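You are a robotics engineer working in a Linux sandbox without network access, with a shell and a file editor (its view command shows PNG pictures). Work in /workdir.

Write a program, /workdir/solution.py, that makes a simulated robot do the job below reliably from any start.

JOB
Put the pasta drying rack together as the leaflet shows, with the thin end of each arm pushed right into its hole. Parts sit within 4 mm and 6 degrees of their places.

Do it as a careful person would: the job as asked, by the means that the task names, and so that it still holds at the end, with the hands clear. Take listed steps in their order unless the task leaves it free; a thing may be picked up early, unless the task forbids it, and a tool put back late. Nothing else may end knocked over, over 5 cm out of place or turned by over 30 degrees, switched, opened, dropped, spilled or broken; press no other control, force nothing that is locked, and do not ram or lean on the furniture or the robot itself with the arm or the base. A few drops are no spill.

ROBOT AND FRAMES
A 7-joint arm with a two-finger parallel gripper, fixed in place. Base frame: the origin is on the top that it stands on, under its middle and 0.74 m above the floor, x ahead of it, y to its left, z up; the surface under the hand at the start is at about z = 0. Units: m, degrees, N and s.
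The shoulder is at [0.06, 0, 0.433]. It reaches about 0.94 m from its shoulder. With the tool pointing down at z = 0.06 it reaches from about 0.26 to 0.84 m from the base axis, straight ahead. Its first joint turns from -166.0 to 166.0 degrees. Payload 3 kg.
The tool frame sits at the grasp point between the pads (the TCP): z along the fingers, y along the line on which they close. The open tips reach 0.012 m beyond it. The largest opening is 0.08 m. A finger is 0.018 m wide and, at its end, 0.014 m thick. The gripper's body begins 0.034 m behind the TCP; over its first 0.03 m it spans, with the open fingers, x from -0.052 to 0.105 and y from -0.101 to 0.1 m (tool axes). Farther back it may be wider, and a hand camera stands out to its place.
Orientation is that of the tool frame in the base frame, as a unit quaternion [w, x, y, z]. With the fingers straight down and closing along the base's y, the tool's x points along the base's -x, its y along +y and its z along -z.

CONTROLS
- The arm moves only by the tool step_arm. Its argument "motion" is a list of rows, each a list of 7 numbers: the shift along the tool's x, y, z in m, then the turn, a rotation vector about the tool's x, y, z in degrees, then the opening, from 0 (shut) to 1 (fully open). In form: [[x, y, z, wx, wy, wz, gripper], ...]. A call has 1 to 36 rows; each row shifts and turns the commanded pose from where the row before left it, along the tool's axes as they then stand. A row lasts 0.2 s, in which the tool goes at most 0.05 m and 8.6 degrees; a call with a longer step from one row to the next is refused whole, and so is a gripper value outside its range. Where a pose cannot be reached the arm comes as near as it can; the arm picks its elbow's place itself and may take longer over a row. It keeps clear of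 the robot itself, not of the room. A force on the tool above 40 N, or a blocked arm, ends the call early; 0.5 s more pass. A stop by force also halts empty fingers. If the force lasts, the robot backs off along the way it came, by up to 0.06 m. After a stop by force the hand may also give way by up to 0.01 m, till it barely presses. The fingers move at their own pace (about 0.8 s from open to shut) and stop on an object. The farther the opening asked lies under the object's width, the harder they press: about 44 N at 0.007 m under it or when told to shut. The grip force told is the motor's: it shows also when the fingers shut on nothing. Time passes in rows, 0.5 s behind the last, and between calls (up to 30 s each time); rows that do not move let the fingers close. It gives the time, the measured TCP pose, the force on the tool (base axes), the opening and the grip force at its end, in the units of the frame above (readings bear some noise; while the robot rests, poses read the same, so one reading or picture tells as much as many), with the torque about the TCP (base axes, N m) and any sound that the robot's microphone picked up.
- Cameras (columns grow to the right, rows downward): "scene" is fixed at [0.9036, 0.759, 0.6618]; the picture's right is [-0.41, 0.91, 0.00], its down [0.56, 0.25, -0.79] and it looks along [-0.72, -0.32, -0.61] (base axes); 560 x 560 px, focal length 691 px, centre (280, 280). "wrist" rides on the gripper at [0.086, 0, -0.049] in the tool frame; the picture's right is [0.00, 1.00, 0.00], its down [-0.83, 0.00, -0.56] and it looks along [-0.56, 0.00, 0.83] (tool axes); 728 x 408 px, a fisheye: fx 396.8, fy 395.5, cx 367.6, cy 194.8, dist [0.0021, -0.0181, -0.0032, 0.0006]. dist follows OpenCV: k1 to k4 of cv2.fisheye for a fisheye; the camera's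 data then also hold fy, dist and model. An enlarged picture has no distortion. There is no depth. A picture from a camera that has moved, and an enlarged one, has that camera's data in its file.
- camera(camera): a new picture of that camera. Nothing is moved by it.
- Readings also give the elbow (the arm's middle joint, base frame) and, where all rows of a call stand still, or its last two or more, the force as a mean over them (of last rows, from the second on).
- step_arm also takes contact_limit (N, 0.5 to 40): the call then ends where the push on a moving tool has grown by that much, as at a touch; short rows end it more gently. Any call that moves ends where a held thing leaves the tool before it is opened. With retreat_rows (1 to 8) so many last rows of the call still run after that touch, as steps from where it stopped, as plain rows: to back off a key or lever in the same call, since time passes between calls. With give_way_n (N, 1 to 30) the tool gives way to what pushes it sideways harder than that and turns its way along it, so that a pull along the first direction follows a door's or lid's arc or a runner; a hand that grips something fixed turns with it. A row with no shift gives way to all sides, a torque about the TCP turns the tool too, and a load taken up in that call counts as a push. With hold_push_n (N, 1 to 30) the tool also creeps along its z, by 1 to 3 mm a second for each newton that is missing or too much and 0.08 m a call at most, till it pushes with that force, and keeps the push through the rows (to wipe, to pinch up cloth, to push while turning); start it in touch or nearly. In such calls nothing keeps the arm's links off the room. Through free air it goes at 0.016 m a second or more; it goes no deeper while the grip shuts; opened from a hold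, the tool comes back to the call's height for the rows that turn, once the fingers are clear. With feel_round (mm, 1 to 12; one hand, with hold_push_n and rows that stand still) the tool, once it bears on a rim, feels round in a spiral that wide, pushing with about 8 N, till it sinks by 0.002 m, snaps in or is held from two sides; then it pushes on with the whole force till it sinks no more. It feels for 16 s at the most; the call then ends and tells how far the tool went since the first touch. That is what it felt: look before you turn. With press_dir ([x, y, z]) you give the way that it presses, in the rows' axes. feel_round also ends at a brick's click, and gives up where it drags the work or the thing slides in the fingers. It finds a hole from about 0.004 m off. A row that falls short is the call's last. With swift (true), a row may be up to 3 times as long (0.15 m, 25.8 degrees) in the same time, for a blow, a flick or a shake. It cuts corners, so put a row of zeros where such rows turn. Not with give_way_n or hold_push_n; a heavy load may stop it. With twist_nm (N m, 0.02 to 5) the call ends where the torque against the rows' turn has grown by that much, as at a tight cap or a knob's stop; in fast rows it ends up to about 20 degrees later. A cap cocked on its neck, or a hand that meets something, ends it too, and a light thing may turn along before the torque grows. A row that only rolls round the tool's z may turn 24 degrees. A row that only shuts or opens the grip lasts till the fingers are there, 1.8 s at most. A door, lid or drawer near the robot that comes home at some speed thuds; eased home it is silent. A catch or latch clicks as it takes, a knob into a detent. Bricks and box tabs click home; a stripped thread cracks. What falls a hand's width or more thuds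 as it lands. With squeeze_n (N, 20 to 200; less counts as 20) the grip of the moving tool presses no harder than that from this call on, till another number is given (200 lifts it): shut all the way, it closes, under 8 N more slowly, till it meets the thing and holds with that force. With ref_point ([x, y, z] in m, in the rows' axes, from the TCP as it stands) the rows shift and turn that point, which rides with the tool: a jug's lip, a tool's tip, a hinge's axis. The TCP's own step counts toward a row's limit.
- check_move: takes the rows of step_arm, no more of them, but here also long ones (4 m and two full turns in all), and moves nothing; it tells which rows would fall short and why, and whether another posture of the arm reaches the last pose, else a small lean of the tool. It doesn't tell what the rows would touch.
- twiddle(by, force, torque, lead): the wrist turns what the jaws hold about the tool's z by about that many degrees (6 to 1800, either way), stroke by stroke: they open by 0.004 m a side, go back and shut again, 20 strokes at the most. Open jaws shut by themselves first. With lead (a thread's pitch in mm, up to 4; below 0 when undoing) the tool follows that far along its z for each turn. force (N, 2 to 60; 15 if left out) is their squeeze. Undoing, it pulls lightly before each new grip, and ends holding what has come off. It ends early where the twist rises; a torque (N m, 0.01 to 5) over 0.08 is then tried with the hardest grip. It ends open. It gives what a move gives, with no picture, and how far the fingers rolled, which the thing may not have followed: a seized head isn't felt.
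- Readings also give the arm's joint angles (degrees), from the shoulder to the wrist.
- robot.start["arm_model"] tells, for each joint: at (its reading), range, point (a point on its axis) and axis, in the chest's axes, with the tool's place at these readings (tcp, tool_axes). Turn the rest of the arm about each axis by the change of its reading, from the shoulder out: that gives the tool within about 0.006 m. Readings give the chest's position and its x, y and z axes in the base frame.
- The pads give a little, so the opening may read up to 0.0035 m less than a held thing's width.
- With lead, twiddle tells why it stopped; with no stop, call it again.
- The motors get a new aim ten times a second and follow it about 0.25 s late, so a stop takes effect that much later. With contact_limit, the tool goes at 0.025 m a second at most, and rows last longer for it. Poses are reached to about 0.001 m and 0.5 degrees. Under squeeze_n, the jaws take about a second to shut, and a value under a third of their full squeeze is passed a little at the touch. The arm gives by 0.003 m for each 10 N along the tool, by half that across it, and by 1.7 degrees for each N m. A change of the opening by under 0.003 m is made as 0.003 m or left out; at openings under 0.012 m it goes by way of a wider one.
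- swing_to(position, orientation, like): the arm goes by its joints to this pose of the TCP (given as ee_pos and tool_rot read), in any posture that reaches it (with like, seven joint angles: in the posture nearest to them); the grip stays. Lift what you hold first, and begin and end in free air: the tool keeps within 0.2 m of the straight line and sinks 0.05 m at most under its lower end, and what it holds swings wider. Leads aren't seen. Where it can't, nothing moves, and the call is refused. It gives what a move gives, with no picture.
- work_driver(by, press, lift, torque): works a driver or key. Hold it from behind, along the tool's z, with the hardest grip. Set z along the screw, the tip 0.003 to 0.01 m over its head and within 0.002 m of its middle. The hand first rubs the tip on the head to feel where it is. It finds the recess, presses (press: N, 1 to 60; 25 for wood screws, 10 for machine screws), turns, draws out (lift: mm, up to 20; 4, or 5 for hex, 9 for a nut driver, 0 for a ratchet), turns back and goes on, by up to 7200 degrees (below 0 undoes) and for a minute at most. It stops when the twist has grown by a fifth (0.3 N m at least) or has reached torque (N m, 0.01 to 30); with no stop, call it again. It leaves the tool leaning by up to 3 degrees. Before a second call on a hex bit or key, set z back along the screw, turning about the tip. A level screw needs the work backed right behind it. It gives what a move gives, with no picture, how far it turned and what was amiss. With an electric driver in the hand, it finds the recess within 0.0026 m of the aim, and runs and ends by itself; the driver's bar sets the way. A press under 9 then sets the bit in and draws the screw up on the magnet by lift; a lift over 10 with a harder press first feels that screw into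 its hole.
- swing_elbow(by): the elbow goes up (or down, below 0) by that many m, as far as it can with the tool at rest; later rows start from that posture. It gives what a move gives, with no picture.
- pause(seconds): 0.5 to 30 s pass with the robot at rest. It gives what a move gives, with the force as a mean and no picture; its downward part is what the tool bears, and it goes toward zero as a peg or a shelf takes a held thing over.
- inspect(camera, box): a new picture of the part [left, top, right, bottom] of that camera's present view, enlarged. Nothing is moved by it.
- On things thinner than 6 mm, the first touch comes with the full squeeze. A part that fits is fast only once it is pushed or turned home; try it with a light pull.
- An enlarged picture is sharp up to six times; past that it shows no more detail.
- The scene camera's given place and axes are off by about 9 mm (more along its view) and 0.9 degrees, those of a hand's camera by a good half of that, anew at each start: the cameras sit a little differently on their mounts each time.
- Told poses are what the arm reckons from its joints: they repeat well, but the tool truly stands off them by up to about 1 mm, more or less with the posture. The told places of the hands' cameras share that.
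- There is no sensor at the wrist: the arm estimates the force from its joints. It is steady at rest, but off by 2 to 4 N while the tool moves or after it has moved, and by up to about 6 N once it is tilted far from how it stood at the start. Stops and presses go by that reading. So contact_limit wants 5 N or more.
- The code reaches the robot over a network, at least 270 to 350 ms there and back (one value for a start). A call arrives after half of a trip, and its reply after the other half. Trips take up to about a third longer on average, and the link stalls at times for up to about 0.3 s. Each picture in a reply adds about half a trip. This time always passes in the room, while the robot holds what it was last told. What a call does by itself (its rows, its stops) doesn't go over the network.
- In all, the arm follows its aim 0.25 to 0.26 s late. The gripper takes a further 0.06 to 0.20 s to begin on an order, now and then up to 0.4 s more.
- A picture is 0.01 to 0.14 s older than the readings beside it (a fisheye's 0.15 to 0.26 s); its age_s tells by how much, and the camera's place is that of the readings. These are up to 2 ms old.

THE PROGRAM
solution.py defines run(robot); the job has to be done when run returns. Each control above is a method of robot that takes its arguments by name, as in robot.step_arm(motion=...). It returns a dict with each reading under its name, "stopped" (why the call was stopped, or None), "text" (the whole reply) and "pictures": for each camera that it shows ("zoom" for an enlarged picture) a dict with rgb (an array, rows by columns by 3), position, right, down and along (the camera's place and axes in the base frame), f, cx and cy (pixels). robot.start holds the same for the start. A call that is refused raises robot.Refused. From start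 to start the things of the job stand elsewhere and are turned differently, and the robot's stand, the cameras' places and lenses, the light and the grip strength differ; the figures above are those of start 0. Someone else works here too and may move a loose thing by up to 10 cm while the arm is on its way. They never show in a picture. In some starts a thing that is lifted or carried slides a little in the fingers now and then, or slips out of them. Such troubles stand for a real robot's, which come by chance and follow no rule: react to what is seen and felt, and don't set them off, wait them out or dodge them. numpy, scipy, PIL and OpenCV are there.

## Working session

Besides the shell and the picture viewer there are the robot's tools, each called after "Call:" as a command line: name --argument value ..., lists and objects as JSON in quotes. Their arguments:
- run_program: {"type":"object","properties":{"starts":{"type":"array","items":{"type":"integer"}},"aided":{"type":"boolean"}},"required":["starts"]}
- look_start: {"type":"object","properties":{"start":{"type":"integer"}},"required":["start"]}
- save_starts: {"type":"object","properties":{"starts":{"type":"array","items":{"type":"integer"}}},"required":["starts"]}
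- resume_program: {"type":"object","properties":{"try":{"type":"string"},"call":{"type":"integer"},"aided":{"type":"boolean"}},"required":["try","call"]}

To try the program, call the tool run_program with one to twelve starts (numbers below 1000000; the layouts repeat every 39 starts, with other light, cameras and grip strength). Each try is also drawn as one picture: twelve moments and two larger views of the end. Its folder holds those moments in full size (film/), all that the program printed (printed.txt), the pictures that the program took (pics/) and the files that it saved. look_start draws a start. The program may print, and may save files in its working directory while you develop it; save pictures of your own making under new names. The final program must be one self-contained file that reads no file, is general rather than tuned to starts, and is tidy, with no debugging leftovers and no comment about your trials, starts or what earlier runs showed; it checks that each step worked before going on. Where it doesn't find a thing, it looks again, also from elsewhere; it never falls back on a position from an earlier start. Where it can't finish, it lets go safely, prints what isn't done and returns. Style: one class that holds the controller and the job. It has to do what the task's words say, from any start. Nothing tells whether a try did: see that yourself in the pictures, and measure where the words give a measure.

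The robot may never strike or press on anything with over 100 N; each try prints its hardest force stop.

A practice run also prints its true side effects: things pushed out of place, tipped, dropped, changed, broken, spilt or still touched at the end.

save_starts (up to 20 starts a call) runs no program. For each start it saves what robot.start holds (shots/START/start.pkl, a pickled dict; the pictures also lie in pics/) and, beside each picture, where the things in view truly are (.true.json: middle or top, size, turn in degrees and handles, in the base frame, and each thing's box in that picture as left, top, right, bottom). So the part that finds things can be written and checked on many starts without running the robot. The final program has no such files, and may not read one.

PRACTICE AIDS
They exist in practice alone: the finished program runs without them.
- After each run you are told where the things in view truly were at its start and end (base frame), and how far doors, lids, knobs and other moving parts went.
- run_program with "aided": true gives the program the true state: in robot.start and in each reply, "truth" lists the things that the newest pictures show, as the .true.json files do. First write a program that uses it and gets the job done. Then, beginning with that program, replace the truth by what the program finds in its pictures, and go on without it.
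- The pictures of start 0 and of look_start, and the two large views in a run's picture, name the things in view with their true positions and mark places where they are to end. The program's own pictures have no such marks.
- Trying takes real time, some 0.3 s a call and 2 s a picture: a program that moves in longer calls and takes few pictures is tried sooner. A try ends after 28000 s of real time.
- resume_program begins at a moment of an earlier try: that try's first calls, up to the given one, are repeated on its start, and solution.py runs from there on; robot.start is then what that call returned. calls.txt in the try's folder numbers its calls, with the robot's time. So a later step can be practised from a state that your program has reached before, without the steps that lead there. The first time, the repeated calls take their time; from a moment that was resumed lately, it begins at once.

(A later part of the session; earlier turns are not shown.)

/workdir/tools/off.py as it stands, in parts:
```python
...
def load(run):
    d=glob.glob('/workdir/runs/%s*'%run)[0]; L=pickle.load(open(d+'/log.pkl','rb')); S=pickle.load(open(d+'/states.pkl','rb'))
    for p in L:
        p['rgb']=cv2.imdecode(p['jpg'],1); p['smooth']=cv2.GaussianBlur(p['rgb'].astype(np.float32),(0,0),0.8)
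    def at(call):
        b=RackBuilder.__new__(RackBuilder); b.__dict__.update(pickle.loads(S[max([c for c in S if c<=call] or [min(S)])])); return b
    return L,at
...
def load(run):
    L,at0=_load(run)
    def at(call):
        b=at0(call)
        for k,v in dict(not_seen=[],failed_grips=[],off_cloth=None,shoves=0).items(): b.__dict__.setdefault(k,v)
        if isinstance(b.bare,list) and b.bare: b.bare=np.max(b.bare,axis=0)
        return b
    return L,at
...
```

```bash
cd /workdir && cat src/f_hands.py
```

```text
    # ---- Picking up and laying down ----

    @staticmethod
    def grips(kind, any_way=False):
        """Ways to take a part, as (tool's pose above it, tool's pose on it, cost) in the part's frame.

        The wrist camera faces the end that goes in. With any_way, an arm may be taken
        as it can only be laid elsewhere.
        """
        if kind == 'head':
            holds = [(turn(Z, 45 * k) @ shift(Z * (HEAD_HEIGHT - 0.016)) @ turn(X, 180), pitch, 0, abs(pitch) / 15)
                     for k in range(8) for pitch in (0, 12, -12, 24, -24)]
        elif kind == 'post':
            holds = [(axes(-end * back * Z, end * Z, -X) @ turn(X, roll), pitch, short,
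                      abs(roll) / 10 + abs(back - 0.021) * 30 + abs(pitch - 24) / 20 + short * 50)
                     for end, back, roll, pitch, short in itertools.product(
                         (1, -1), (0.021, 0.006, 0.036), (0, 4, -4, 8, -8), (24, 14), (0.003, 0.006))]
        elif any_way:
            holds = [(axes(-back * Z, end * Z, -X) @ turn(X, roll), pitch, shallow(pitch),
                      abs(roll) / 20 + abs(back - 0.085) * 10 + abs(pitch - 10) / 40)
                     for end, back, roll, pitch in itertools.product(
                         (1, -1), (0.085, 0.066, 0.106, 0.024, 0.156), (0, 12, -12, 24, -24), (10, -8, 28, 44, 60))]
        else:
            holds = [(axes(-back * Z, Z, -X) @ turn(X, roll), pitch, short,
                      abs(roll) / 25 + (0.066 - back) * 40 + abs(pitch - 18) / 30 + short * 100)
                     for back, roll, pitch in itertools.product((0.066, 0.045), (0, 10, -10, 20, -20), (18, 4, 30, -10))
                     for short in (0.003, 0.006, shallow(pitch))]
        rise = 0.07 if kind == 'head' else 0.055
        return [(frame @ shift(-rise * Z) @ turn(Y, pitch) @ shift(-short * Z),
                 frame @ turn(Y, pitch) @ shift(-short * Z), cost) for frame, pitch, short, cost in holds]

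    def move_part(self, kind, old, new):
        """Notes that a loose part lies at another place; None stands for the hand."""
        if kind == 'arm':
            self.loose_arms = [arm for arm in self.loose_arms if arm is not old] + [new] * (new is not None)
        elif new is None:
            del self.parts[kind]
        else:
            self.parts[kind] = new

    def look_closely(self, kind, place, in_hole):
        """Where a part lies that the hand hovers over. An arm may have rolled, or lie the other way round."""
        pictures, boxes, guesses = [self.picture()], self.others(place), [place]
        lying_arm = kind == 'arm' and not in_hole
        if lying_arm:
            guesses += [place @ shift(0, side * 0.005 * k, 0) for k in range(1, 6) for side in (1, -1)]
            guesses += self.guesses(kind, pictures[0], axes(middle_of(kind, place), place[:3, 2], Z))[::2]
        elif in_hole:
            guesses += [place @ swivel(yaw) for yaw in (2, -2, 4, -4)]
        else:
            guesses += [shift(offset) @ place for offset in 0.005 * GRID[1:]]
        seen, support = self.fit_lying(kind, guesses, pictures, 0.004, boxes)
        if lying_arm and support > 0.4:
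            ways = seen, seen @ shift(-ARM_LENGTH * Z) @ turn(X, 180)
            guesses = [way @ shift(0.005 * k * Z) for k in sorted(range(-5, 6), key=abs) for way in ways]
            seen, support = self.fit_lying(kind, guesses, pictures, 0.003, boxes)
        if support < 0.5:
            self.not_seen.append(middle_of(kind, place))
            raise RuntimeError(f"The {kind} isn't where it was.")
        self.move_part(kind, place, seen)
        return seen

    def take_hold(self, kind, place, grips, in_hole=False):
        """Grips a loose part, unless a close look shows that it lies otherwise. Returns whether it could get there."""
        def failures(tool):
            return sum(np.abs((tool - failed) * [1, 1, 1, 8]).max() < 0.1 for failed in self.failed_grips)

        costs = [cost + 4 * failures(place @ on) for _, on, cost in grips]
        for opening in (OPENINGS[kind], WIDTHS[kind] + 0.006):
            number = self.go([[place @ above, place @ on] for above, on, _ in grips], costs,
                             opening=opening, travel=opening)
            if number is not None:
                break
        else:
            return False
        above, on, _ = grips[number]
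        seen = self.look_closely(kind, place, in_hole)
        distance, angle = gap(seen @ on, place @ on)
        if distance > 0.005 or angle > 6:
            return True
        self.failed_grips.append(seen @ on)
        self.glide(seen @ above)
        self.touch(seen @ on)
        if gap(self.tool, seen @ on)[0] > 0.003:
            self.glide(seen @ above)
            raise RuntimeError(f'Something is in the way to the {kind}.')
        self.set_opening(0)
        if not -0.004 < self.width - WIDTHS[kind] < 0.002:
            self.set_opening(opening)
            self.glide(seen @ above)
            raise RuntimeError(f"The {kind} isn't between the fingers as it should be.")
        self.failed_grips.pop()
        self.move_part(kind, seen, None)
        self.held = kind, self.squared(kind, np.linalg.inv(self.tool) @ seen)
        self.source, self.way_out = self.tool @ self.held[1], seen @ above
        self.misfits = self.shoves = 0
        return True

    def pick(self, kind, place, grips):
        """Goes to a loose part and picks it up. Returns whether it could get there."""
        reached = self.take_hold(kind, place, grips)
        if self.held:
            lifted = shift(0.008 * Z) @ self.aim
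            self.run_rows([lifted] + between(lifted, self.way_out, 0.015, 4))
        return reached

    def pushes(self, kind, place):
        """Ways to push a part, as (the fingertips' poses, the part's pose afterwards).

        It is pushed from one side, or on one end and a little aside, which draws that end off what it lies along.
        """
        frame = axes(middle_of(kind, place), Z, place[:3, 0 if kind == 'head' else 2]) @ turn(Y, 90)
        ways = [(way, WIDTHS[kind] / 2, 0.04, 0) for way in (90, 270)]
        ways += [(way, LENGTHS[kind] / 2, far, side * veer) for way, side, (far, veer) in itertools.product(
            (0, 180), (1, -1), ((0.05, 0.028), (0.03, 0.022)))]
        for way, half, far, veer in ways:
            push, aside = frame @ turn(Z, way), 0.007 * np.sign(veer)
            tips = [(-0.025, 0, 0.055), (-0.025, 0, 0), (-0.012, 0, 0), (far / 2 - 0.012, veer / 2, 0),
                    (far - 0.012, veer, 0), (far - 0.012, veer, 0.055)]
            motion = shift(far, veer / 2, 0) @ turn(Z, -np.degrees(veer / 2 / half))
            yield ([push @ shift(-half, aside, 0) @ shift(tip) for tip in tips],
                   push @ motion @ np.linalg.inv(push) @ place)

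    def shove(self, kind, place):
        """Pushes a part with the shut fingertips to where it can be gripped. Returns whether there is a way."""
        self.move_part(kind, place, None)
        grips, load, options = self.grips(kind, any_way=True), np.array(LOADS[kind]), []
        for rank, (tips, after) in enumerate(self.pushes(kind, place)):
            free = self.room(apply(after, load[:, :3]).T[None], 0.002, self.obstacles()) > 0
            ways = self.choose([[after @ above, after @ on] for above, on, _ in grips] if free else [],
                               [cost for *_, cost in grips], WIDTHS[kind] + 0.006)
            for (*_, cost), yaw, pitch in itertools.product(ways[:1], range(0, 360, 90), (0, 25, -25, 45, 60)):
                hand = turn(Z, yaw) @ turn(X, 180) @ turn(Y, pitch) @ shift(-(shallow(pitch) + 0.0015) * Z)
                options.append((np.array(tips) @ hand, cost + (rank > 1) + abs(pitch) / 40 + self.random.random()))
        number = self.go([stroke for stroke, _ in options], [cost for _, cost in options], opening=0, travel=0)
        self.move_part(kind, None, place)
        if number is None:
            return False
        _, start, near, _, end, _ = options[number][0]
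        if self.touch(start):
            self.run_rows(between(start, near, 0.004, 1) + between(near, end, 0.004, 1) + [end], contact_limit=8)
        self.glide(shift(0.055 * Z) @ self.aim)
        self.stale, self.shoves = True, self.shoves + 1
        return True

    @staticmethod
    def squared(kind, grip):
        """A part's pose in the tool frame once the pads have centred it and turned it flat."""
        middle, along = grip[:3, 3] * [1, 0, 1], grip[:3, 2] * [1, 0, 1]
        if kind == 'head':
            return axes(middle, X, along)
        return axes(middle, -Z, along * np.sign(along[0]) if kind == 'post' else along)

    def measure_load(self, picture):
        """Notes how the held part now sits in the fingers. Returns whether that could be seen."""
        (kind, grip), hand = self.held, self.hand_in(picture)
        pivot = {'arm': (0.005, 0.0007, 0.003, 0.4, 5, 0), 'post': (0.003, 0.002, 0, 1, 3, 0.3),
                 'head': (0.003, 0.001, 0.002, 0.4, 3, 0.5)}[kind]
        swings = [turn(Y, angle) for angle in sorted(range(-36, 37, 4), key=abs)]
        slides = [np.eye(4)] + [shift(size * way) for size in (0.004, -0.004, 0.009, -0.009) for way in (X, Z)]
        for slips in (slides[:1], swings + slides, slides, swings):
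            seen, support = self.best_fit(kind, [hand @ slip @ grip for slip in slips], [dict(picture, load=None)],
                                          0.002, pivot)
            if support > 0.85:
                break
            grip = np.linalg.inv(hand) @ seen if len(slips) > 1 else grip
        if support < 0.55:
            return False
        for _ in range(3 if kind == 'arm' else 1):
            seen = self.fit([(kind, seen, pivot)], [dict(picture, load=None)], 0.0006)[0][0]
        self.held = picture['load'] = kind, np.linalg.inv(hand) @ seen
        return True

    def check_load(self, picture):
        if not self.measure_load(picture):
            raise RuntimeError(f"It isn't clear how the {self.held[0]} sits in the fingers.")

    def carrying(self, place):
        """The tool's pose that brings the held part to that place."""
        return place @ np.linalg.inv(self.held[1])

    def let_go(self, away):
        """Opens the fingers and draws them back to that pose."""
        kind, self.held = self.held[0], None
        self.set_opening(OPENINGS[kind])
        self.glide(away, 0.015)

    def free_spots(self):
        """Places on the bare table from which an arm can go into the rack however full that is, with their costs.

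        A place costs more the more of the others it takes up.
        """
        def line(arm):
            return apply(np.linalg.inv(self.board) @ arm, np.linspace(0 * Z, -ARM_LENGTH * Z, 9))[:, :2]

        def crowds(arm, lines):
            return cdist(np.reshape(lines, (-1, 2)), line(arm)).reshape(-1, 9 * 9).min(1) < 0.044

        bare = cv2.erode(self.bare, np.ones((5, 5))) > 0.5
        taken, spots = [line(arm) for arm in self.loose_arms], []
        for x, y, way in itertools.product(np.arange(-8, 9) * 0.045, np.arange(4) * 0.045 - 0.34, range(0, 360, 45)):
            spot = self.board @ shift(x, y, ARM_RADIUS) @ turn(Z, way) @ axes(X * ARM_LENGTH / 2, Z, X)
            column, row = np.round(line(spot) / 0.01 + 50).astype(int).T
            if row.min() > 13 and bare[row, column].all() and not crowds(spot, taken).any():
                spots.append(spot)
        grips = [grip for grip in self.grips('arm') if grip[1][1, 1] ** 2 > 0.999 and grip[1][0, 3] > 0.007][:4]
        hole_costs = np.array(list(self.hole_costs(grips).values()))
        usable = []
        for spot, (numbers, costs, barred) in zip(spots, self.ways_to_take(spots, grips)):
            costs = (costs + hole_costs[:, numbers])[:, ~barred.any(1)].min(1, initial=RELAY_COST)
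            if costs.min() < RELAY_COST:
                usable.append((spot, costs.mean()))
        usable = sorted(usable, key=lambda option: option[1])[:40]
        lines = [line(spot) for spot, _ in usable]
        return [(spot, cost + 6 * crowds(spot, lines).mean()) for spot, cost in usable]

    def set_aside(self):
        """Lays the held part down: an arm on the bare table, anything else where it came from."""
        kind = self.held[0]
        spots = self.free_spots() if kind not in ('post', 'head') and 'head' in self.fixed else []
        options = [(spot @ turn(Z, roll), cost + abs(roll) / 12) for spot, cost in spots for roll in (0, 12, -12)]
        options.append((self.source, 2 * RELAY_COST))
        strokes = [[shift(rise * Z) @ self.carrying(spot) for rise in (0.05, 0.008)] for spot, _ in options]
        number = None if kind == 'hanging arm' else self.go(
            strokes, [cost for _, cost in options], opening=OPENINGS[kind], least=-0.001)
        if number is None:
            self.shed(spots)
            return
        self.measure_load(self.picture())
        spot = options[number][0]
        self.glide(shift(0.02 * Z) @ self.carrying(spot))
        self.touch(shift(-0.001 * Z) @ self.carrying(spot))
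        self.glide(shift(0.008 * abs(self.aim[2, 1]) * Z) @ self.aim)
        self.let_go(shift(0.05 * Z) @ self.carrying(spot))
        level = (spot[:3, 0], Z) if kind == 'head' else (Z, spot[:3, 2])
        self.move_part(kind, None, axes(spot[:3, 3], *level))

    def shed(self, spots):
        """Lowers an arm aslant, however it hangs in the fingers, till the table has turned it flat, and lets go."""
        high, low, flat = (axes(height * X - 0.02 * Z, Z, -X) @ turn(Y, pitch)
                           for height, pitch in ((0.19, -35), (0.06, -35), (0.012, 5)))
        way = [high] + between(high, low, 0.0047, 2) + between(low, flat, 0.005, 2)
        number = self.go([spot @ way[::4] for spot, _ in spots], [cost for _, cost in spots], opening=OPENINGS['arm'])
        if number is None:
            raise RuntimeError(f'There is no room to lay the {self.held[0]} down.')
        spot = spots[number][0]
        self.run_rows(spot @ way, contact_limit=10)
        self.let_go(spot @ (low if self.aim[2, 3] < 0.06 else high))
        self.stale = True
```

```bash
cd /workdir && cat src/g_job.py
```

```text
    # ---- The post and the head ----

    def press_on(self, seat, pokes):
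        """Lowers the held part onto its seat, trying at each of the offsets. Returns whether it came to bear there."""
        for x, y in pokes:
            target = self.carrying(seat @ shift(x, y, 0))
            self.glide(shift(0.036 * Z) @ target, 0.01)
            self.glide(shift(-0.012 * Z) @ target, 0.002, contact_limit=9)
            if -0.009 < self.tool[2, 3] - target[2, 3] < 0.011:
                self.glide(shift(Z * (self.tool[2, 3] - self.aim[2, 3])) @ self.aim, 0.002)
                return True
            self.glide(shift(0.036 * Z) @ target, 0.01)
        self.glide(shift(0.07 * Z) @ target, 0.01)
        return False

    def over_seat(self, seats):
        """Carries the held part over the handiest of several equal seats, and returns that."""
        strokes = [[shift(rise * Z) @ self.carrying(seat) for rise in (0.075, 0.035, 0)] for seat in seats]
        number = self.go(strokes, [0] * len(seats), opening=OPENINGS[self.held[0]])
        if number is None:
            raise RuntimeError(f"The {self.held[0]} can't be brought to its place.")
        return seats[number]

    def centre_camera(self):
        """The pads centre what they hold, so an offset that shows there is the camera's. Far views stay as they are."""
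        aside = 1.25 * self.held[1][1, 3]
        self.mount = self.mount @ nudge([-aside, 0, 0, 0, aside / 0.35, 0])

    def feel_end(self, seat):
        """Touches the foot beside its socket to learn where the held post ends, which the camera can't see."""
        target = self.carrying(shift(Z * TENON) @ seat @ shift(0.02, 0, 0))
        self.glide(shift(0.03 * Z) @ target, 0.01)
        if self.glide(shift(-0.035 * Z) @ target, 0.002, contact_limit=9):
            raise RuntimeError("The post doesn't reach down to the foot.")
        self.held = 'post', self.held[1] @ shift(Z * (self.tool[2, 3] - target[2, 3]))
        self.glide(shift(0.012 * Z) @ self.aim, 0.006)

    def mount_post(self):
        """Step 2: the post goes into the foot."""
        foot, taken = self.parts['foot'], self.held
        if self.view(middle_of('foot', foot), 0.28, 0):
            picture = self.picture()
            self.check_load(picture)
            self.centre_camera()
            self.held = taken
            foot, support = self.fit_lying('foot', [foot], [picture], 0.003)
            if support < 0.6:
                raise RuntimeError("The foot isn't where it was.")
            self.parts['foot'] = foot
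        seat = self.over_seat([self.home('post') @ turn(Z, 90 * k) @ turn(X, 180) for k in range(4)])
        self.check_load(self.zoom(apply(self.tool @ self.held[1], [-0.02 * Z, 0.07 * Z]), 0.02))
        slid = np.linalg.norm(apply(self.held[1], POST_REACH * Z) - apply(taken[1], POST_REACH * Z)) > 0.004
        self.held = ('post', self.squared(*self.held)) if slid else taken
        self.feel_end(seat)
        if not self.press_on(seat, POKES):
            raise RuntimeError("The post didn't go into the foot.")
        self.leave_on_rack()

    def leave_on_rack(self):
        """Lets go of the post or the head and looks whether it stays."""
        kind = self.held[0]
        self.fixed.add(kind)
        self.parts[kind] = self.home(kind)
        self.let_go(self.aim @ shift(-0.055 * Z))
        self.check_rack()
        if kind not in self.fixed:
            raise RuntimeError(f"The {kind} didn't stay in its place.")

    def mount_head(self):
        """Step 3: the head goes onto the post. Its square socket fits one way in two."""
        for pokes, twist in itertools.product((POKES[:1], POKES[:5]), (0, 45)):
            seat = self.over_seat([self.home('head') @ turn(Z, 90 * k + twist) for k in range(4)])
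            picture = self.picture()
            self.check_load(picture)
            post, support = self.measure_post(picture)
            if support < 0.5:
                raise RuntimeError("The post isn't where it was.")
            lean = apply(post, Z * POST_REACH) - apply(self.home('post'), Z * POST_REACH)
            if self.press_on(shift(lean * [1, 1, 0]) @ seat, pokes):
                self.leave_on_rack()
                return
        raise RuntimeError("The head didn't go onto the post.")

    # ---- The arms ----

    @staticmethod
    def open_holes(filled):
        """Steps 4 and 5: the holes square to the foot's sides come before the diagonal ones."""
        return [hole for hole in range(0, 8, 2) if hole not in filled] or [h for h in range(8) if h not in filled]

    def follow_head(self, picture, hole=None):
        """Measures where the head now leans to."""
        head, support = self.measure_head(picture, hole)
        if support < 0.6:
            raise RuntimeError("The head isn't where it was.")
        self.parts['head'] = head

    def face_picture(self, hole):
        return self.zoom(apply(self.seat(hole), [(0, 0.024, -0.035), (0, -0.024, -0.035), (0.01, 0, 0.01)]), 0.003)

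    def insertion(self, hole, roll, grip):
        """The tool's poses as an arm's tip is over the head, back, before the hole, just in, further and past home."""
        stages = (0.042, 0.03), (-0.01, 0.03), (-0.007, 0), (0.007, 0), (0.011, 0), (PIN + 0.007, 0)
        return [shift(rise * Z) @ self.seat(hole, ENTRY_SLOPE, PIN - depth) @ turn(Z, roll) @ np.linalg.inv(grip)
                for depth, rise in stages]

    def mount_arm(self):
        """The held arm goes into a hole, unless it has swung in the fingers so that another way is needed."""
        options, grip = list(itertools.product(self.open_holes(self.filled), ROLLS)), self.held[1]
        number = self.go([self.insertion(hole, roll, grip) for hole, roll in options],
                         [abs(roll) / 25 + 10 * (hole != self.next_hole) for hole, roll in options],
                         opening=OPENINGS['arm'], loaded=3)
        if number is None:
            self.next_hole = None
            return
        hole, roll = options[number]
        for rise in (0, -0.001, 0.001):
            picture = self.zoom(np.vstack([apply(self.parts['head'], SHAPES['head'][0]), self.tool[:3, 3]]), 0.006)
            if not self.measure_load(picture) or self.held[1][2, 2] < -0.5:
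                self.held = 'hanging arm', np.eye(4)
                self.glide(self.insertion(hole, roll, grip)[1])
                raise RuntimeError('The arm has swung down in the fingers.')
            if gap(grip, self.held[1])[1] > 6:
                return
            self.follow_head(picture)
            if self.enter(hole, roll, rise):
                self.push_home(hole)
                return
        raise RuntimeError("The arm didn't find its hole.")

    def eased(self, target, rise):
        """Poses that go to the target and there ease the held arm up and down, so that its pin doesn't bind."""
        return between(self.aim, target, 0.002, 1) + [shift(rise * share * Z) @ target
                                                     for share in (0.5, 1, 1, 0.5, 0, -0.5, -1, -1, -0.5, 0)]

    def pin_depth(self, hole):
        """How far the held arm's pin is in a hole, wherever it has pushed the head; 0 if that doesn't show."""
        head, support = self.measure_head(self.face_picture(hole), hole)
        seat = head @ np.linalg.inv(self.parts['head']) @ self.seat(hole)
        return (np.linalg.inv(seat) @ self.tool @ self.held[1])[2, 3] + PIN if support > 0.6 else 0

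    def enter(self, hole, roll, rise):
        """From over the head, sets the held arm's pin in a hole. Returns whether it went in, and else goes back.

        A pin that rests on the rim tips the post through its play, and the hole rises with that. A pin
        that the head follows on the way back is in after all.
        """
        over, back, before, just_in, further, _ = shift(rise * Z) @ self.insertion(hole, roll, self.held[1])
        self.run_rows(between(self.aim, back, 0.015, 4) + between(back, before, 0.01, 4) + [before])
        for target, enough in ((just_in, 0.0035), (shift(0.0015 * Z) @ further, 0.0035), (before, 0.001)):
            self.run_rows(self.eased(target, 0.0015), contact_limit=9)
            if self.pin_depth(hole) > enough:
                return True
        self.run_rows(between(self.aim, back, 0.01, 4) + between(back, over, 0.015, 4) + [over])
        return False

    def twist(self):
        """How far the head is turned in its play."""
        return heading((np.linalg.inv(self.home('head')) @ self.parts['head'])[:3, 0])

    def push_home(self, hole):
        """Pushes the held arm in till the post has given all it can, eases the post back, lets go and looks."""
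        head = self.parts['head']
        untwist = head @ turn(Z, np.clip(-self.twist(), -2.5, 2.5)) @ np.linalg.inv(head)
        seat = untwist @ self.seat(hole, ENTRY_SLOPE)
        inward = unit(seat[:3, 2] * [1, 1, 0])
        pivot = apply(self.parts['foot'], Z * FOOT_HEIGHT) + POST_HALF * inward
        lean = np.degrees((head - self.home('head'))[:3, 3] @ inward / (head[2, 3] - pivot[2]))
        home = self.carrying(axes(seat[:3, 3], (self.tool @ self.held[1])[:3, 0], seat[:3, 2]))

        def leaning(angle):
            tilt = turn(np.cross(Z, inward), angle - np.clip(lean - 0.5, 0, 1))
            return shift(pivot) @ tilt @ shift(-pivot) @ home

        for angle, rise in ((1.3, 0.001), (1.9, 0.0015), (2.3, 0.002)):
            self.run_rows(self.eased(leaning(angle), rise), contact_limit=9)
            if self.pin_depth(hole) > PIN - SEATED:
                self.glide(leaning(0.6), 0.001)
                break
        away = self.aim @ shift(-0.035 * Z)
        overhang = ((away @ self.wrist @ self.mount)[:3, 3] - seat[:3, 3]) @ inward + PIN
        self.let_go(shift(-inward * np.clip(overhang - 0.006, 0, 0.025)) @ away)
        self.filled.add(hole)
        picture = self.face_picture(hole)
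        self.follow_head(picture, hole)
        seen, support = self.measure_arm(picture, hole)
        if support < 0.6:
            raise RuntimeError("The arm didn't stay in its hole.")
        self.seating[hole] = seen

    def push_again(self, hole):
        """Takes hold of an arm that stands out of its hole or points aside, and pushes it home."""
        out, yaw = self.seating.pop(hole)
        arm = self.seat(hole, -SAG * out, out) @ swivel(yaw)
        self.filled.remove(hole)
        self.move_part('arm', None, arm)
        if not (self.take_hold('arm', arm, self.grips('arm'), in_hole=True) and self.held):
            raise RuntimeError("An arm on the rack can't be reached.")
        self.push_home(hole)

    def onward_costs(self, grips, strokes):
        """For each of several strokes of an arm, how awkward it is with each of the grips."""
        held = np.array([self.squared('arm', np.linalg.inv(on)) for _, on, _ in grips])
        _, samples, groups = np.unique(held[:, 0].round(2), True, True, axis=0)
        costs = np.full((len(strokes), len(samples)), np.inf)
        strokes = [stroke @ grip for stroke in np.array(strokes) for grip in np.linalg.inv(held[samples])]
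        for number, _, cost in self.choose(strokes, [0] * len(strokes), OPENINGS['arm'], loaded=0)[::-1]:
            costs.flat[number] = cost
        return costs[:, groups]

    def hole_costs(self, grips):
        """For each empty hole, how awkward it is to put an arm in with each of the grips."""
        filled, costs = self.filled, {}
        for hole in set(range(8)) - filled:
            self.filled = filled | {0, 2, 4, 6} if hole % 2 else filled
            by_roll = self.onward_costs(grips, [self.insertion(hole, roll, np.eye(4)) for roll in ROLLS])
            costs[hole] = (by_roll + np.abs(ROLLS)[:, None] / 25).min(0)
        self.filled = filled
        return costs

    def ways_to_take(self, arms, grips):
        """For each lying arm the grips that reach it: their numbers and costs, and which holes' arms bar them."""
        strokes = np.array([[arm @ above, arm @ on] for arm in arms for above, on, _ in grips])
        ranked = self.choose(strokes, [cost for *_, cost in grips] * len(arms), OPENINGS['arm'], 0.0015, loaded=0)
        if not ranked:
            return [(np.zeros(0, int), np.zeros(0), np.zeros((0, 8), bool))] * len(arms)
        numbers, first, costs = map(np.array, zip(*ranked))
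        postures = np.vstack([first, self.solve(strokes[numbers, 1], first, 6, 0.05)[0]])
        room = [self.clearance(postures, OPENINGS['arm'], False, self.boxes([('arm', self.seat(hole))]))
                for hole in range(8)]
        barred = np.reshape(room, (8, 2, -1)).min(1).T < 0.014
        which, numbers = np.divmod(numbers, len(grips))
        return [(numbers[which == k], costs[which == k], barred[which == k]) for k in range(len(arms))]

    def schedule(self, grips, hole_costs):
        """Orders the loose arms and the holes so that the rack bars the way to as few arms as can be.

        Returns (arm, hole, whether the arm has first to be laid elsewhere) for each.
        """
        ways = [self.ways_to_take([arm], grips)[0] for arm in self.loose_arms]

        @functools.cache
        def step_cost(arm, hole, filled):
            numbers, costs, barred = ways[arm]
            costs = (costs + hole_costs[hole][numbers])[~barred[:, list(filled)].any(1)]
            return costs.min(initial=RELAY_COST)

        @functools.cache
        def best(arms, filled):
            plans = []
            for arm, hole in itertools.product(arms, self.open_holes(filled)):
                cost, (rest_cost, rest) = step_cost(arm, hole, filled), best(arms - {arm}, filled | {hole})
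                plans.append((cost + rest_cost, [(arm, hole, cost == RELAY_COST)] + rest))
            return min(plans, default=(0, []))

        plan = best(frozenset(range(len(ways))), frozenset(self.filled))[1]
        return [(self.loose_arms[arm], hole, barred) for arm, hole, barred in plan]

    def fetch_arm(self):
        """Picks up the next arm, or first one that couldn't be taken in its turn and has to be laid elsewhere."""
        def pick(arm, grips, onward):
            grips = [(above, on, cost + more) for (above, on, cost), more in zip(grips, onward) if more < np.inf]
            return grips and self.pick('arm', arm, grips)

        grips, any_grips = self.grips('arm'), self.grips('arm', any_way=True)
        hole_costs = self.hole_costs(grips)
        plan = self.schedule(grips, hole_costs)
        self.next_hole = None
        barred = [arm for arm, _, relay in plan if relay]
        spots = self.free_spots() if barred else []
        if spots:
            strokes = [[shift(rise * Z) @ spot for rise in (0.05, 0.008)] for spot, _ in spots]
            costs = (self.onward_costs(any_grips, strokes) + [[cost] for _, cost in spots]).min(0)
            if any(pick(arm, any_grips, costs) for arm in barred):
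                return
            if self.shoves < 2 and any(self.shove('arm', arm) for arm in barred):
                return
        for arm, hole, _ in plan:
            self.next_hole = hole if hole in self.open_holes(self.filled) else plan[0][1]
            if pick(arm, grips, hole_costs[self.next_hole]):
                return
        if not any(self.shove('arm', arm) for arm in barred):
            raise RuntimeError('No loose arm can be taken.')

    # ---- The job ----

    def advance(self):
        """Does the next piece of the job."""
        if self.stale and not (self.held and self.held[0] != 'arm'):
            self.take_stock()
        if self.held and (self.stale or self.misfits > 2 or not self.mountable()):
            self.set_aside()
        elif self.held:
            self.misfits += 1
            {'post': self.mount_post, 'head': self.mount_head, 'arm': self.mount_arm}[self.held[0]]()
        elif 'head' not in self.fixed:
            kind = 'head' if 'post' in self.fixed else 'post'
            place = self.parts.get(kind)
            if place is None or not (self.pick(kind, place, self.grips(kind)) or self.shove(kind, place)):
                raise RuntimeError(f"The {kind} can't be taken.")
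        elif self.unseated():
            self.push_again(self.unseated()[0])
        elif len(self.filled) in STRAIGHT and len(self.filled) != self.reviewed:
            self.review()
        else:
            self.fetch_arm()

    def unseated(self):
        return [hole for hole, (out, _) in self.seating.items() if out > SEATED]

    def review(self):
        """Looks the rack over at the end of steps 4 and 5, and straightens the arm that has crept farthest."""
        count = len(self.filled)
        self.check_rack()
        if len(self.filled) != count:
            raise RuntimeError("The rack doesn't hold the arms that were put in.")
        if self.unseated():
            return
        aside, hole = max((max(abs(yaw), abs(0.8 * yaw + self.twist())), hole)
                          for hole, (_, yaw) in self.seating.items())
        if aside < STRAIGHT[count] or self.straightened == 5:
            self.reviewed, self.straightened = count, 0
        else:
            self.straightened += 1
            self.push_again(hole)

    def mountable(self):
        """Whether the held part is the one that is due, and held so that it can go in."""
        kind, grip = self.held
        if kind == 'arm':
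            return 'head' in self.fixed and self.next_hole is not None and np.linalg.norm(grip[:3, 3]) > 0.03
        return kind == 'post' or 'post' in self.fixed

    def give_up(self):
        """Lays down what is held, draws back and tells what is left to do."""
        with contextlib.suppress(*self.setbacks):
            if self.held:
                self.set_aside()
            if self.board is not None:
                self.view(self.board[:3, 3], 0.5, 0)
        with contextlib.suppress(*self.setbacks):
            if self.held:
                self.glide(shift(-self.aim[2, 3] * Z) @ self.aim, 0.005, contact_limit=6)
                self.let_go(self.aim @ shift(-0.05 * Z))
        left = [f'the {kind} is not in place' for kind in ('post', 'head') if kind not in self.fixed]
        seated = len(self.seating) - len(self.unseated())
        print('Not done:', ', '.join(left + [f'{8 - seated} of the 8 arms are not seen right in their holes']) + '.')

    def build(self):
        """Works on till the rack is complete or many tries in a row have brought it no further."""
        furthest = tries = 0
        while self.reviewed < 8 and tries < 40:
            try:
                self.advance()
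                tries += 1
            except self.setbacks as setback:
                print(setback)
                self.stale = True
                tries += 3
            if len(self.fixed) + len(self.filled) > furthest:
                furthest, tries = len(self.fixed) + len(self.filled), 0
        if self.reviewed < 8:
            self.give_up()
        else:
            self.glide(shift(0.08 * Z) @ self.aim)
            print('The rack is put together.')


def run(robot):
    RackBuilder(robot).build()
```

```bash
cd /workdir && grep -n -B22 -A22 "passed its limit" runs/047_start122/trace.txt | cut -c1-260; sed -n 85,100p runs/047_start122/calls.txt | cut -c1-300
```

```text
20-[46 99s p9]    held True 0.0578 [  0.   0.  31. 180.   0.  -0.] [0.11 0.13 0.04]
21-[47 101s p9] mount_head
22-[51 106s p10]    fit measure_load head 0.94 [-0.1 -0.1 -0.5 -0.   0.4 -0.1]
23-[51 106s p10]    fit measure_post post 0.89 [-0.3  0.3  0.1 -0.  -0.  -0.4]
24-[51 106s p10] press_on
25-[53 114s p10]    stop stopped in row 22: the force on the tool changed by as much as was ask z 257.4 F [0.2, -0.2, 1.9] w 0.0578 
26-[56 119s p10] check_rack
27-[59 123s p11]    fit measure_head head 1.58 [-0. -0.  0. -0.  0.  0.]
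28-[59 123s p11]    plan [ 0.24 -0.04]>2 [ 0.28 -0.04]>6 [ 0.19 -0.04]>0 [-0.14 -0.04]>4 [-0.28 -0.04]>1* [ 0.15 -0.04]>3* [-0.23 -0.04]>5* [-0.19 -0.04]>7
29-[59 123s p11] take_hold arm
30-[64 145s p12]    fit look_closely arm 0.92 [ 0.  -0.1 -0.1 -0.  -0.  -0. ]
31-[64 145s p12]    fit look_closely arm 0.92 [ 0.  0. -0. -0. -0.  0.]
32-[67 154s p12]    held True 0.0084 [-21.   0.   1. 154.   0. -93.] [-0.28 -0.04  0.03]
33-[68 156s p12] set_aside
34-[74 171s p13]    fit measure_load arm 0.97 [-0.5  0.   0.4 -0.3 -0.1 -0. ]
35-[79 181s p13]    plan [ 0.28 -0.04]>2 [ 0.19 -0.04]>6 [ 0.24 -0.04]>0 [-0.14 -0.04]>4 [-0.19 -0.04]>1 [ 0.15 -0.04]>3* [-0.23 -0.04]>5* [ 0.04 -0.3 ]>7
36-[79 181s p13] take_hold arm
37-[83 206s p14]    fit look_closely arm 0.97 [ 0.  -0.4  0.2  0.2 -0.  -0. ]
38-[83 206s p14]    fit look_closely arm 0.97 [ 0.  0.  0. -0. -0. -0.]
39-[86 216s p14]    held True 0.0084 [ -83.    0.   -5.  138.    0. -116.] [ 0.15 -0.04  0.03]
40-[87 218s p14] set_aside
41-[91 228s p15]    fit measure_load arm 0.96 [ 0.4  0.3  0.  -0.2  0.3 -0. ]
42:[95 236s p15]    stop stopped in row 1: the force on the tool passed its limit at 40 N (the  z 13.5 F [0.3, -0.3, 0.8] w 0.0186 
43-[96 238s p15]    plan [ 0.24 -0.04]>6 [ 0.28 -0.04]>2 [ 0.19 -0.04]>0 [-0.14 -0.04]>4 [ 0.04 -0.3 ]>1 [-0.23 -0.04]>5* [-0.19 -0.04]>3 [ 0.22 -0.29]>7
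44-[96 238s p15] take_hold arm
45-[101 263s p16]    fit look_closely arm 0.94 [ 0.  -0.3 -0.1  0.  -0.  -0. ]
46-[101 263s p16]    fit look_closely arm 0.94 [ 0. -0. -0.  0. -0.  0.]
47-[104 273s p16]    held True 0.0086 [-21.   0.   1. 154.   0. -93.] [-0.23 -0.04  0.03]
48-[105 275s p16] set_aside
49-[110 289s p17]    fit measure_load arm 0.96 [-0.5 -0.1  1.  -0.   0.5  0. ]
50-[115 299s p17]    plan [ 0.24 -0.04]>6 [ 0.28 -0.04]>2 [ 0.19 -0.04]>0 [-0.14 -0.04]>4 [-0.19 -0.04]>5 [ 0.04 -0.3 ]>3 [ 0.22 -0.29]>1 [ 0.09 -0.34]>7
51-[115 299s p17] take_hold arm
52-[119 314s p18]    fit look_closely arm 0.93 [ 0.   0.2 -0.2  0.   0.   0. ]
53-[119 314s p18]    fit look_closely arm 0.93 [ 0. -0.  0.  0.  0.  0.]
54-[122 324s p18]    held True 0.0089 [62.  0. 23.  0. 72.  0.] [ 0.24 -0.04  0.03]
55-[123 326s p18] mount_arm
56-[127 331s p19]    fit measure_load arm 0.98 [ 0.8  0.1 -0.1 -0.   1.4 -0. ]
57-[127 331s p19]    fit measure_head head 1.23 [-0.  0.  0.  0.  0.  0.]
58-[127 331s p19] enter 6 0 0
59-[130 340s p20]    fit measure_head head 1.46 [-0. -0.  0. -0.  0.  0.]
60-[130 340s p20]    depth 7.4 tip vs rest [ -0.5   0.2 -10.1]
61-[130 340s p20]    entered True
62-[130 340s p20] push_home 6
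63-[132 346s p21]    fit measure_head head 1.59 [ 0.  0.  0. -0.  0. -0.]
64-[132 346s p21]    depth 16.4 tip vs rest [-0.3 -0.   4.5]
85 214.6 s step_arm
86 216.3 s step_arm
87 218.1 s step_arm
88 223.7 s swing_to
89 226.6 s swing_to
90 227.9 s pause
91 228.3 s camera
92 230.1 s step_arm
93 233.1 s step_arm
94 234.4 s step_arm
95 235.6 s step_arm
96 237.5 s step_arm
97 257.9 s swing_to
98 259.8 s swing_to
99 261.9 s swing_to
100 263.2 s pause
```

```bash
cd /workdir && cat tools/off.py | head -60; python3 - <<'E'
import pickle, numpy as np
L=pickle.load(open('runs/047_start122/log.pkl','rb'))
print(type(L), len(L))
for k in range(91,98):
    e=L[k]
    print(k, type(e), [ (str(x)[:400]) for x in (e if isinstance(e,(list,tuple)) else [ {kk:vv for kk,vv in e.items() if kk not in ('pictures','truth')}])])
E
```

```text
# offline helpers: load the solution's pieces, make a builder with true poses
import glob, pickle, json, numpy as np, time, sys
src=''.join(open(f).read() for f in sorted(glob.glob('/workdir/src/*.py')))
exec(compile(src,'sol','exec'),globals())
np.set_printoptions(precision=3,suppress=True,linewidth=160)
class Fake:
    class Refused(Exception): pass
    def __init__(s,n): s.start=pickle.load(open(f'/workdir/shots/{n}/start.pkl','rb'))
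def hd(deg): return np.array([np.cos(np.radians(deg)),np.sin(np.radians(deg)),0])
def truth(n):
    T=json.load(open(f'/workdir/shots/{n}/pics/000_scene.true.json'))['things']
    g=lambda k:[t for t in T if t['name']=='rack '+k]
    arms=g('arm'); C=np.array([a['centre'] for a in arms]); ex=unit(C[7]-C[3]); ey=np.cross(Z,ex)
    board=axes(C.mean(0)*[1,1,0]+0.045*ey,ex,Z)
    f,p,h=g('foot')[0],g('post')[0],g('head')[0]
    parts=dict(foot=axes(np.r_[f['centre'][:2],0.012],hd(f['yaw']),Z),post=axes(np.array(p['centre']),Z,hd(p['yaw']+90)),head=axes(np.r_[h['centre'][:2],0.012],hd(h['yaw']),Z))
    return board,parts,[axes(c+ey*ARM_LENGTH/2,Z,ey) for c in C]
def builder(n):
    b=RackBuilder(Fake(n)); b.board,b.parts,b.loose_arms=truth(n); return b
def logs(b,run,n):
    L=pickle.load(open(f'/workdir/runs/{run:03d}_start{n}/log.pkl','rb')); out=[]
    for p in L:
        q=b.keep(p); q['width']=p.get('width',0.08); out.append(q)
    return out
def six(a,b):
    d=np.linalg.inv(a)@b; return np.r_[d[:3,3]*1e3,Rotation.from_matrix(d[:3,:3]).as_rotvec(degrees=True)]
inv=np.linalg.inv
def load(run):
    d=glob.glob('/workdir/runs/%s*'%run)[0]; L=pickle.load(open(d+'/log.pkl','rb')); S=pickle.load(open(d+'/states.pkl','rb'))
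    for p in L:
        p['rgb']=cv2.imdecode(p['jpg'],1); p['smooth']=cv2.GaussianBlur(p['rgb'].astype(np.float32),(0,0),0.8)
    def at(call):
        b=RackBuilder.__new__(RackBuilder); b.__dict__.update(pickle.loads(S[max([c for c in S if c<=call] or [min(S)])])); return b
    return L,at
def draw(b,p,fits,size=None):
    im=p['rgb'][...,::-1].copy(); im=np.clip(im*(200/np.percentile(im,95)),0,255).astype(np.uint8); k=1
    if size: k=size/im.shape[0]; im=cv2.resize(im,None,fx=k,fy=k,interpolation=cv2.INTER_AREA)
    for kind,place,*_ in fits:
        pts,n,_=b.outline(p,kind,place); P=apply(place,pts); ok=b.in_sight(dict(p,load=None if p['load'] and p['load'][0]==kind else p['load']),P)
        px=(b.project(p,apply(inv(b.eye(p)),P))+0.5)*k-0.5
        for q,o in zip(px,ok):
            if np.abs(q).max()<5000: cv2.circle(im,tuple(np.round(q).astype(int).tolist()),1 if o else 0,((0,255,0) if kind!='arm' else (255,80,0)) if o else (0,0,255),-1)
    return im
def montage(ims,cols,f='out/a.png'):
    h=max(i.shape[0] for i in ims); w=max(i.shape[1] for i in ims); rows=-(-len(ims)//cols); M=np.zeros((rows*h,cols*w,3),np.uint8)
    for k,i in enumerate(ims): M[k//cols*h:k//cols*h+i.shape[0],k%cols*w:k%cols*w+i.shape[1]]=i
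    cv2.imwrite(f,M)
_load=load
def load(run):
    L,at0=_load(run)
    def at(call):
        b=at0(call)
        for k,v in dict(not_seen=[],failed_grips=[],off_cloth=None,shoves=0).items(): b.__dict__.setdefault(k,v)
        if isinstance(b.bare,list) and b.bare: b.bare=np.max(b.bare,axis=0)
        return b
    return L,at
def ends(b,a): return apply(inv(b.board)@a,[0*Z,-ARM_LENGTH*Z]).round(3).tolist()
<class 'list'> 62Traceback (most recent call last):
  File "<stdin>", line 5, in <module>
IndexError: list index out of range
```

```bash
cd /workdir && grep -n -B28 -A14 "No loose" runs/047_start131/trace.txt | cut -c1-220 | head -120
```

```text
272-[258 774s p54]    fit look_closely arm 0.96 [-0.  -0.4  0.  -0.1 -0.  -0. ]
273-[258 774s p54]    fit look_closely arm 0.96 [-0.  0.  0. -0. -0.  0.]
274-[261 783s p54]    held True 0.0091 [62.  0. 23.  0. 72.  0.] [ 0.28 -0.05  0.03]
275-[262 785s p54] mount_arm
276-[268 795s p55]    fit measure_load arm 0.99 [-0.2 -0.2 -0.1  0.4  1.1 -0. ]
277-[268 795s p55]    fit measure_head head 1.61 [-0.  0.  0.  0.  0. -0.]
278-[268 795s p55] enter 5 0 0
279-[271 804s p56]    fit measure_head head 1.58 [-0.  -0.   0.1 -0.   0.  -0. ]
280-[271 804s p56]    depth 7.1 tip vs rest [ -0.4  -0.  -10.3]
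281-[271 804s p56]    entered True
282-[271 804s p56] push_home 5
283-[273 810s p57]    fit measure_head head 1.50 [ 0.   0.   0.1 -0.   0.   0. ]
284-[273 810s p57]    depth 16.6 tip vs rest [0.2 0.6 4.8]
285-[277 816s p58]    fit measure_head head 1.40 [-0. -0.  0. -0.  0.  0.]
286-[277 816s p58]    arm 5 out 0.0 yaw -0.2 sup 0.98 twist 0.2
287-[277 816s p58]    plan [-0.29 -0.05]>1* [-0.24 -0.05]>7*
288-[277 816s p58] take_hold arm
289-[277 816s p58]    held False 0.0221 None [-0.29 -0.05  0.01]
290-[277 816s p58] take_hold arm
291-[277 816s p58]    held False 0.0221 None [-0.24 -0.05  0.02]
292-[277 816s p58] shove arm
293-[277 816s p58] shove arm
294-[277 816s p58] take_hold arm
295-[277 816s p58]    held False 0.0221 None [-0.29 -0.05  0.01]
296-[277 816s p58] take_hold arm
297-[277 816s p58]    held False 0.0221 None [-0.24 -0.05  0.02]
298-[277 816s p58] shove arm
299-[277 816s p58] shove arm
300:[277 816s p58] SETBACK No loose arm can be taken.
301-[277 816s p58] take_stock
302-[290 857s p61]    fit place_foot foot 0.43 [ 1.  -0.4 -0.1  0.   0.  -0. ]
303-[294 865s p62]    fit place_foot foot 0.50 [ 1.3 -0.7 -0.1  0.   0.   0.1]
304-[298 875s p63]    fit place_foot foot 0.48 [-1.6 -0.4 -0.   0.  -0.   0. ]
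305-[302 884s p64] check_rack
306-[305 891s p65]    fit measure_head head 1.56 [ 0.  0. -0.  0. -0. -0.]
307-[305 891s p65]    arm 0 out 0.0 yaw 0.4 sup 0.98 twist 0.2
308-[305 891s p65]    arm 2 out 0.0 yaw 0.2 sup 0.98 twist 0.2
309-[305 891s p65]    arm 3 out 0.0 yaw -0.4 sup 0.96 twist 0.2
310-[305 891s p65]    arm 4 out 0.0 yaw -0.9 sup 0.97 twist 0.2
311-[305 891s p65]    arm 5 out 0.0 yaw -0.1 sup 0.92 twist 0.2
312-[305 891s p65]    arm 6 out 0.0 yaw -0.3 sup 0.96 twist 0.2
313-[305 891s p65]    fit take_stock arm 0.57 [-1.4 -1.7 -2.7 -1.7 -1.9  0. ]
314-[305 891s p65]    fit take_stock arm 0.67 [ 1.2 -0.4  4.   0.4 -2.9  0. ]
--
333-[326 964s p68] take_hold arm
334-[326 964s p68]    held False 0.0216 None [-0.28 -0.05  0.01]
335-[326 964s p68] shove arm
336-[326 964s p68] take_hold arm
337-[326 964s p68]    held False 0.0216 None [-0.28 -0.05  0.01]
338-[326 964s p68] take_hold arm
339-[329 981s p69]    fit look_closely arm 0.87 [-0.  -4.4 -0.6  0.   0.   0. ]
340-[329 981s p69]    fit look_closely arm 0.87 [-0. -0. -0.  0.  0. -0.]
341-[332 990s p69]    held True 0.0088 [62.  0. 31.  0. 72.  0.] [ 0.09 -0.25  0.01]
342-[333 992s p69] mount_arm
343-[338 1002s p70]    fit measure_load arm 0.99 [-0.3 -0.4  0.2  0.5  0.7 -0. ]
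344-[338 1002s p70]    fit measure_head head 1.42 [ 0.1 -0.   0.  -0.  -0.1  0. ]
345-[338 1002s p70] enter 1 0 0
346-[341 1010s p71]    fit measure_head head 1.75 [ 0.   0.   0.1  0.  -0.  -0. ]
347-[341 1010s p71]    depth 6.7 tip vs rest [-0.1 -0.1 -9.7]
348-[341 1010s p71]    entered True
349-[341 1010s p71] push_home 1
350-[343 1016s p72]    fit measure_head head 1.67 [ 0.   0.   0.1  0.  -0.   0. ]
351-[343 1016s p72]    depth 16.5 tip vs rest [-0.2  0.5  5.2]
352-[347 1023s p73]    fit measure_head head 1.88 [ 0.  0.  0.  0. -0.  0.]
353-[347 1023s p73]    arm 1 out 0.0 yaw -0.4 sup 0.98 twist -0.3
354-[347 1023s p73]    plan [-0.28 -0.05]>7*
355-[347 1023s p73] take_hold arm
356-[347 1023s p73]    held False 0.0218 None [-0.28 -0.05  0.01]
357-[347 1023s p73] shove arm
358-[347 1023s p73] take_hold arm
359-[347 1023s p73]    held False 0.0218 None [-0.28 -0.05  0.01]
360-[347 1023s p73] shove arm
361:[347 1023s p73] SETBACK No loose arm can be taken.
362-[347 1023s p73] take_stock
363-[360 1058s p76]    fit place_foot foot 0.44 [ 2.9  0.7  0.  -0.   0.  -0.1]
364-[364 1065s p77]    fit place_foot foot 0.45 [ 2.9 -1.1  0.  -0.  -0.  -0.1]
365-[368 1075s p78]    fit place_foot foot 0.47 [2.7 0.8 0.  0.  0.  0.1]
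366-[372 1084s p79]    fit place_foot foot 0.44 [ 3.2  0.7  0.  -0.   0.  -0.3]
367-[376 1092s p80]    fit place_foot foot 0.49 [ 3.2 -0.5 -0.   0.   0.  -0.4]
368-[380 1100s p81]    fit place_foot foot 0.68 [-2.4  1.2  0.  -0.   0.  -0.1]
369-[380 1100s p81] check_rack
370-[383 1108s p82]    fit measure_head head 1.46 [ 0. -0. -0. -0. -0. -0.]
371-[383 1108s p82]    arm 0 out 0.0 yaw 0.1 sup 0.98 twist -0.2
372-[383 1108s p82]    arm 1 out 0.0 yaw -0.5 sup 0.97 twist -0.2
373-[383 1108s p82]    arm 2 out 0.0 yaw 0.6 sup 0.94 twist -0.2
374-[383 1108s p82]    arm 3 out 0.0 yaw 0.2 sup 0.94 twist -0.2
375-[383 1108s p82]    arm 4 out 0.0 yaw -0.6 sup 0.97 twist -0.2
```

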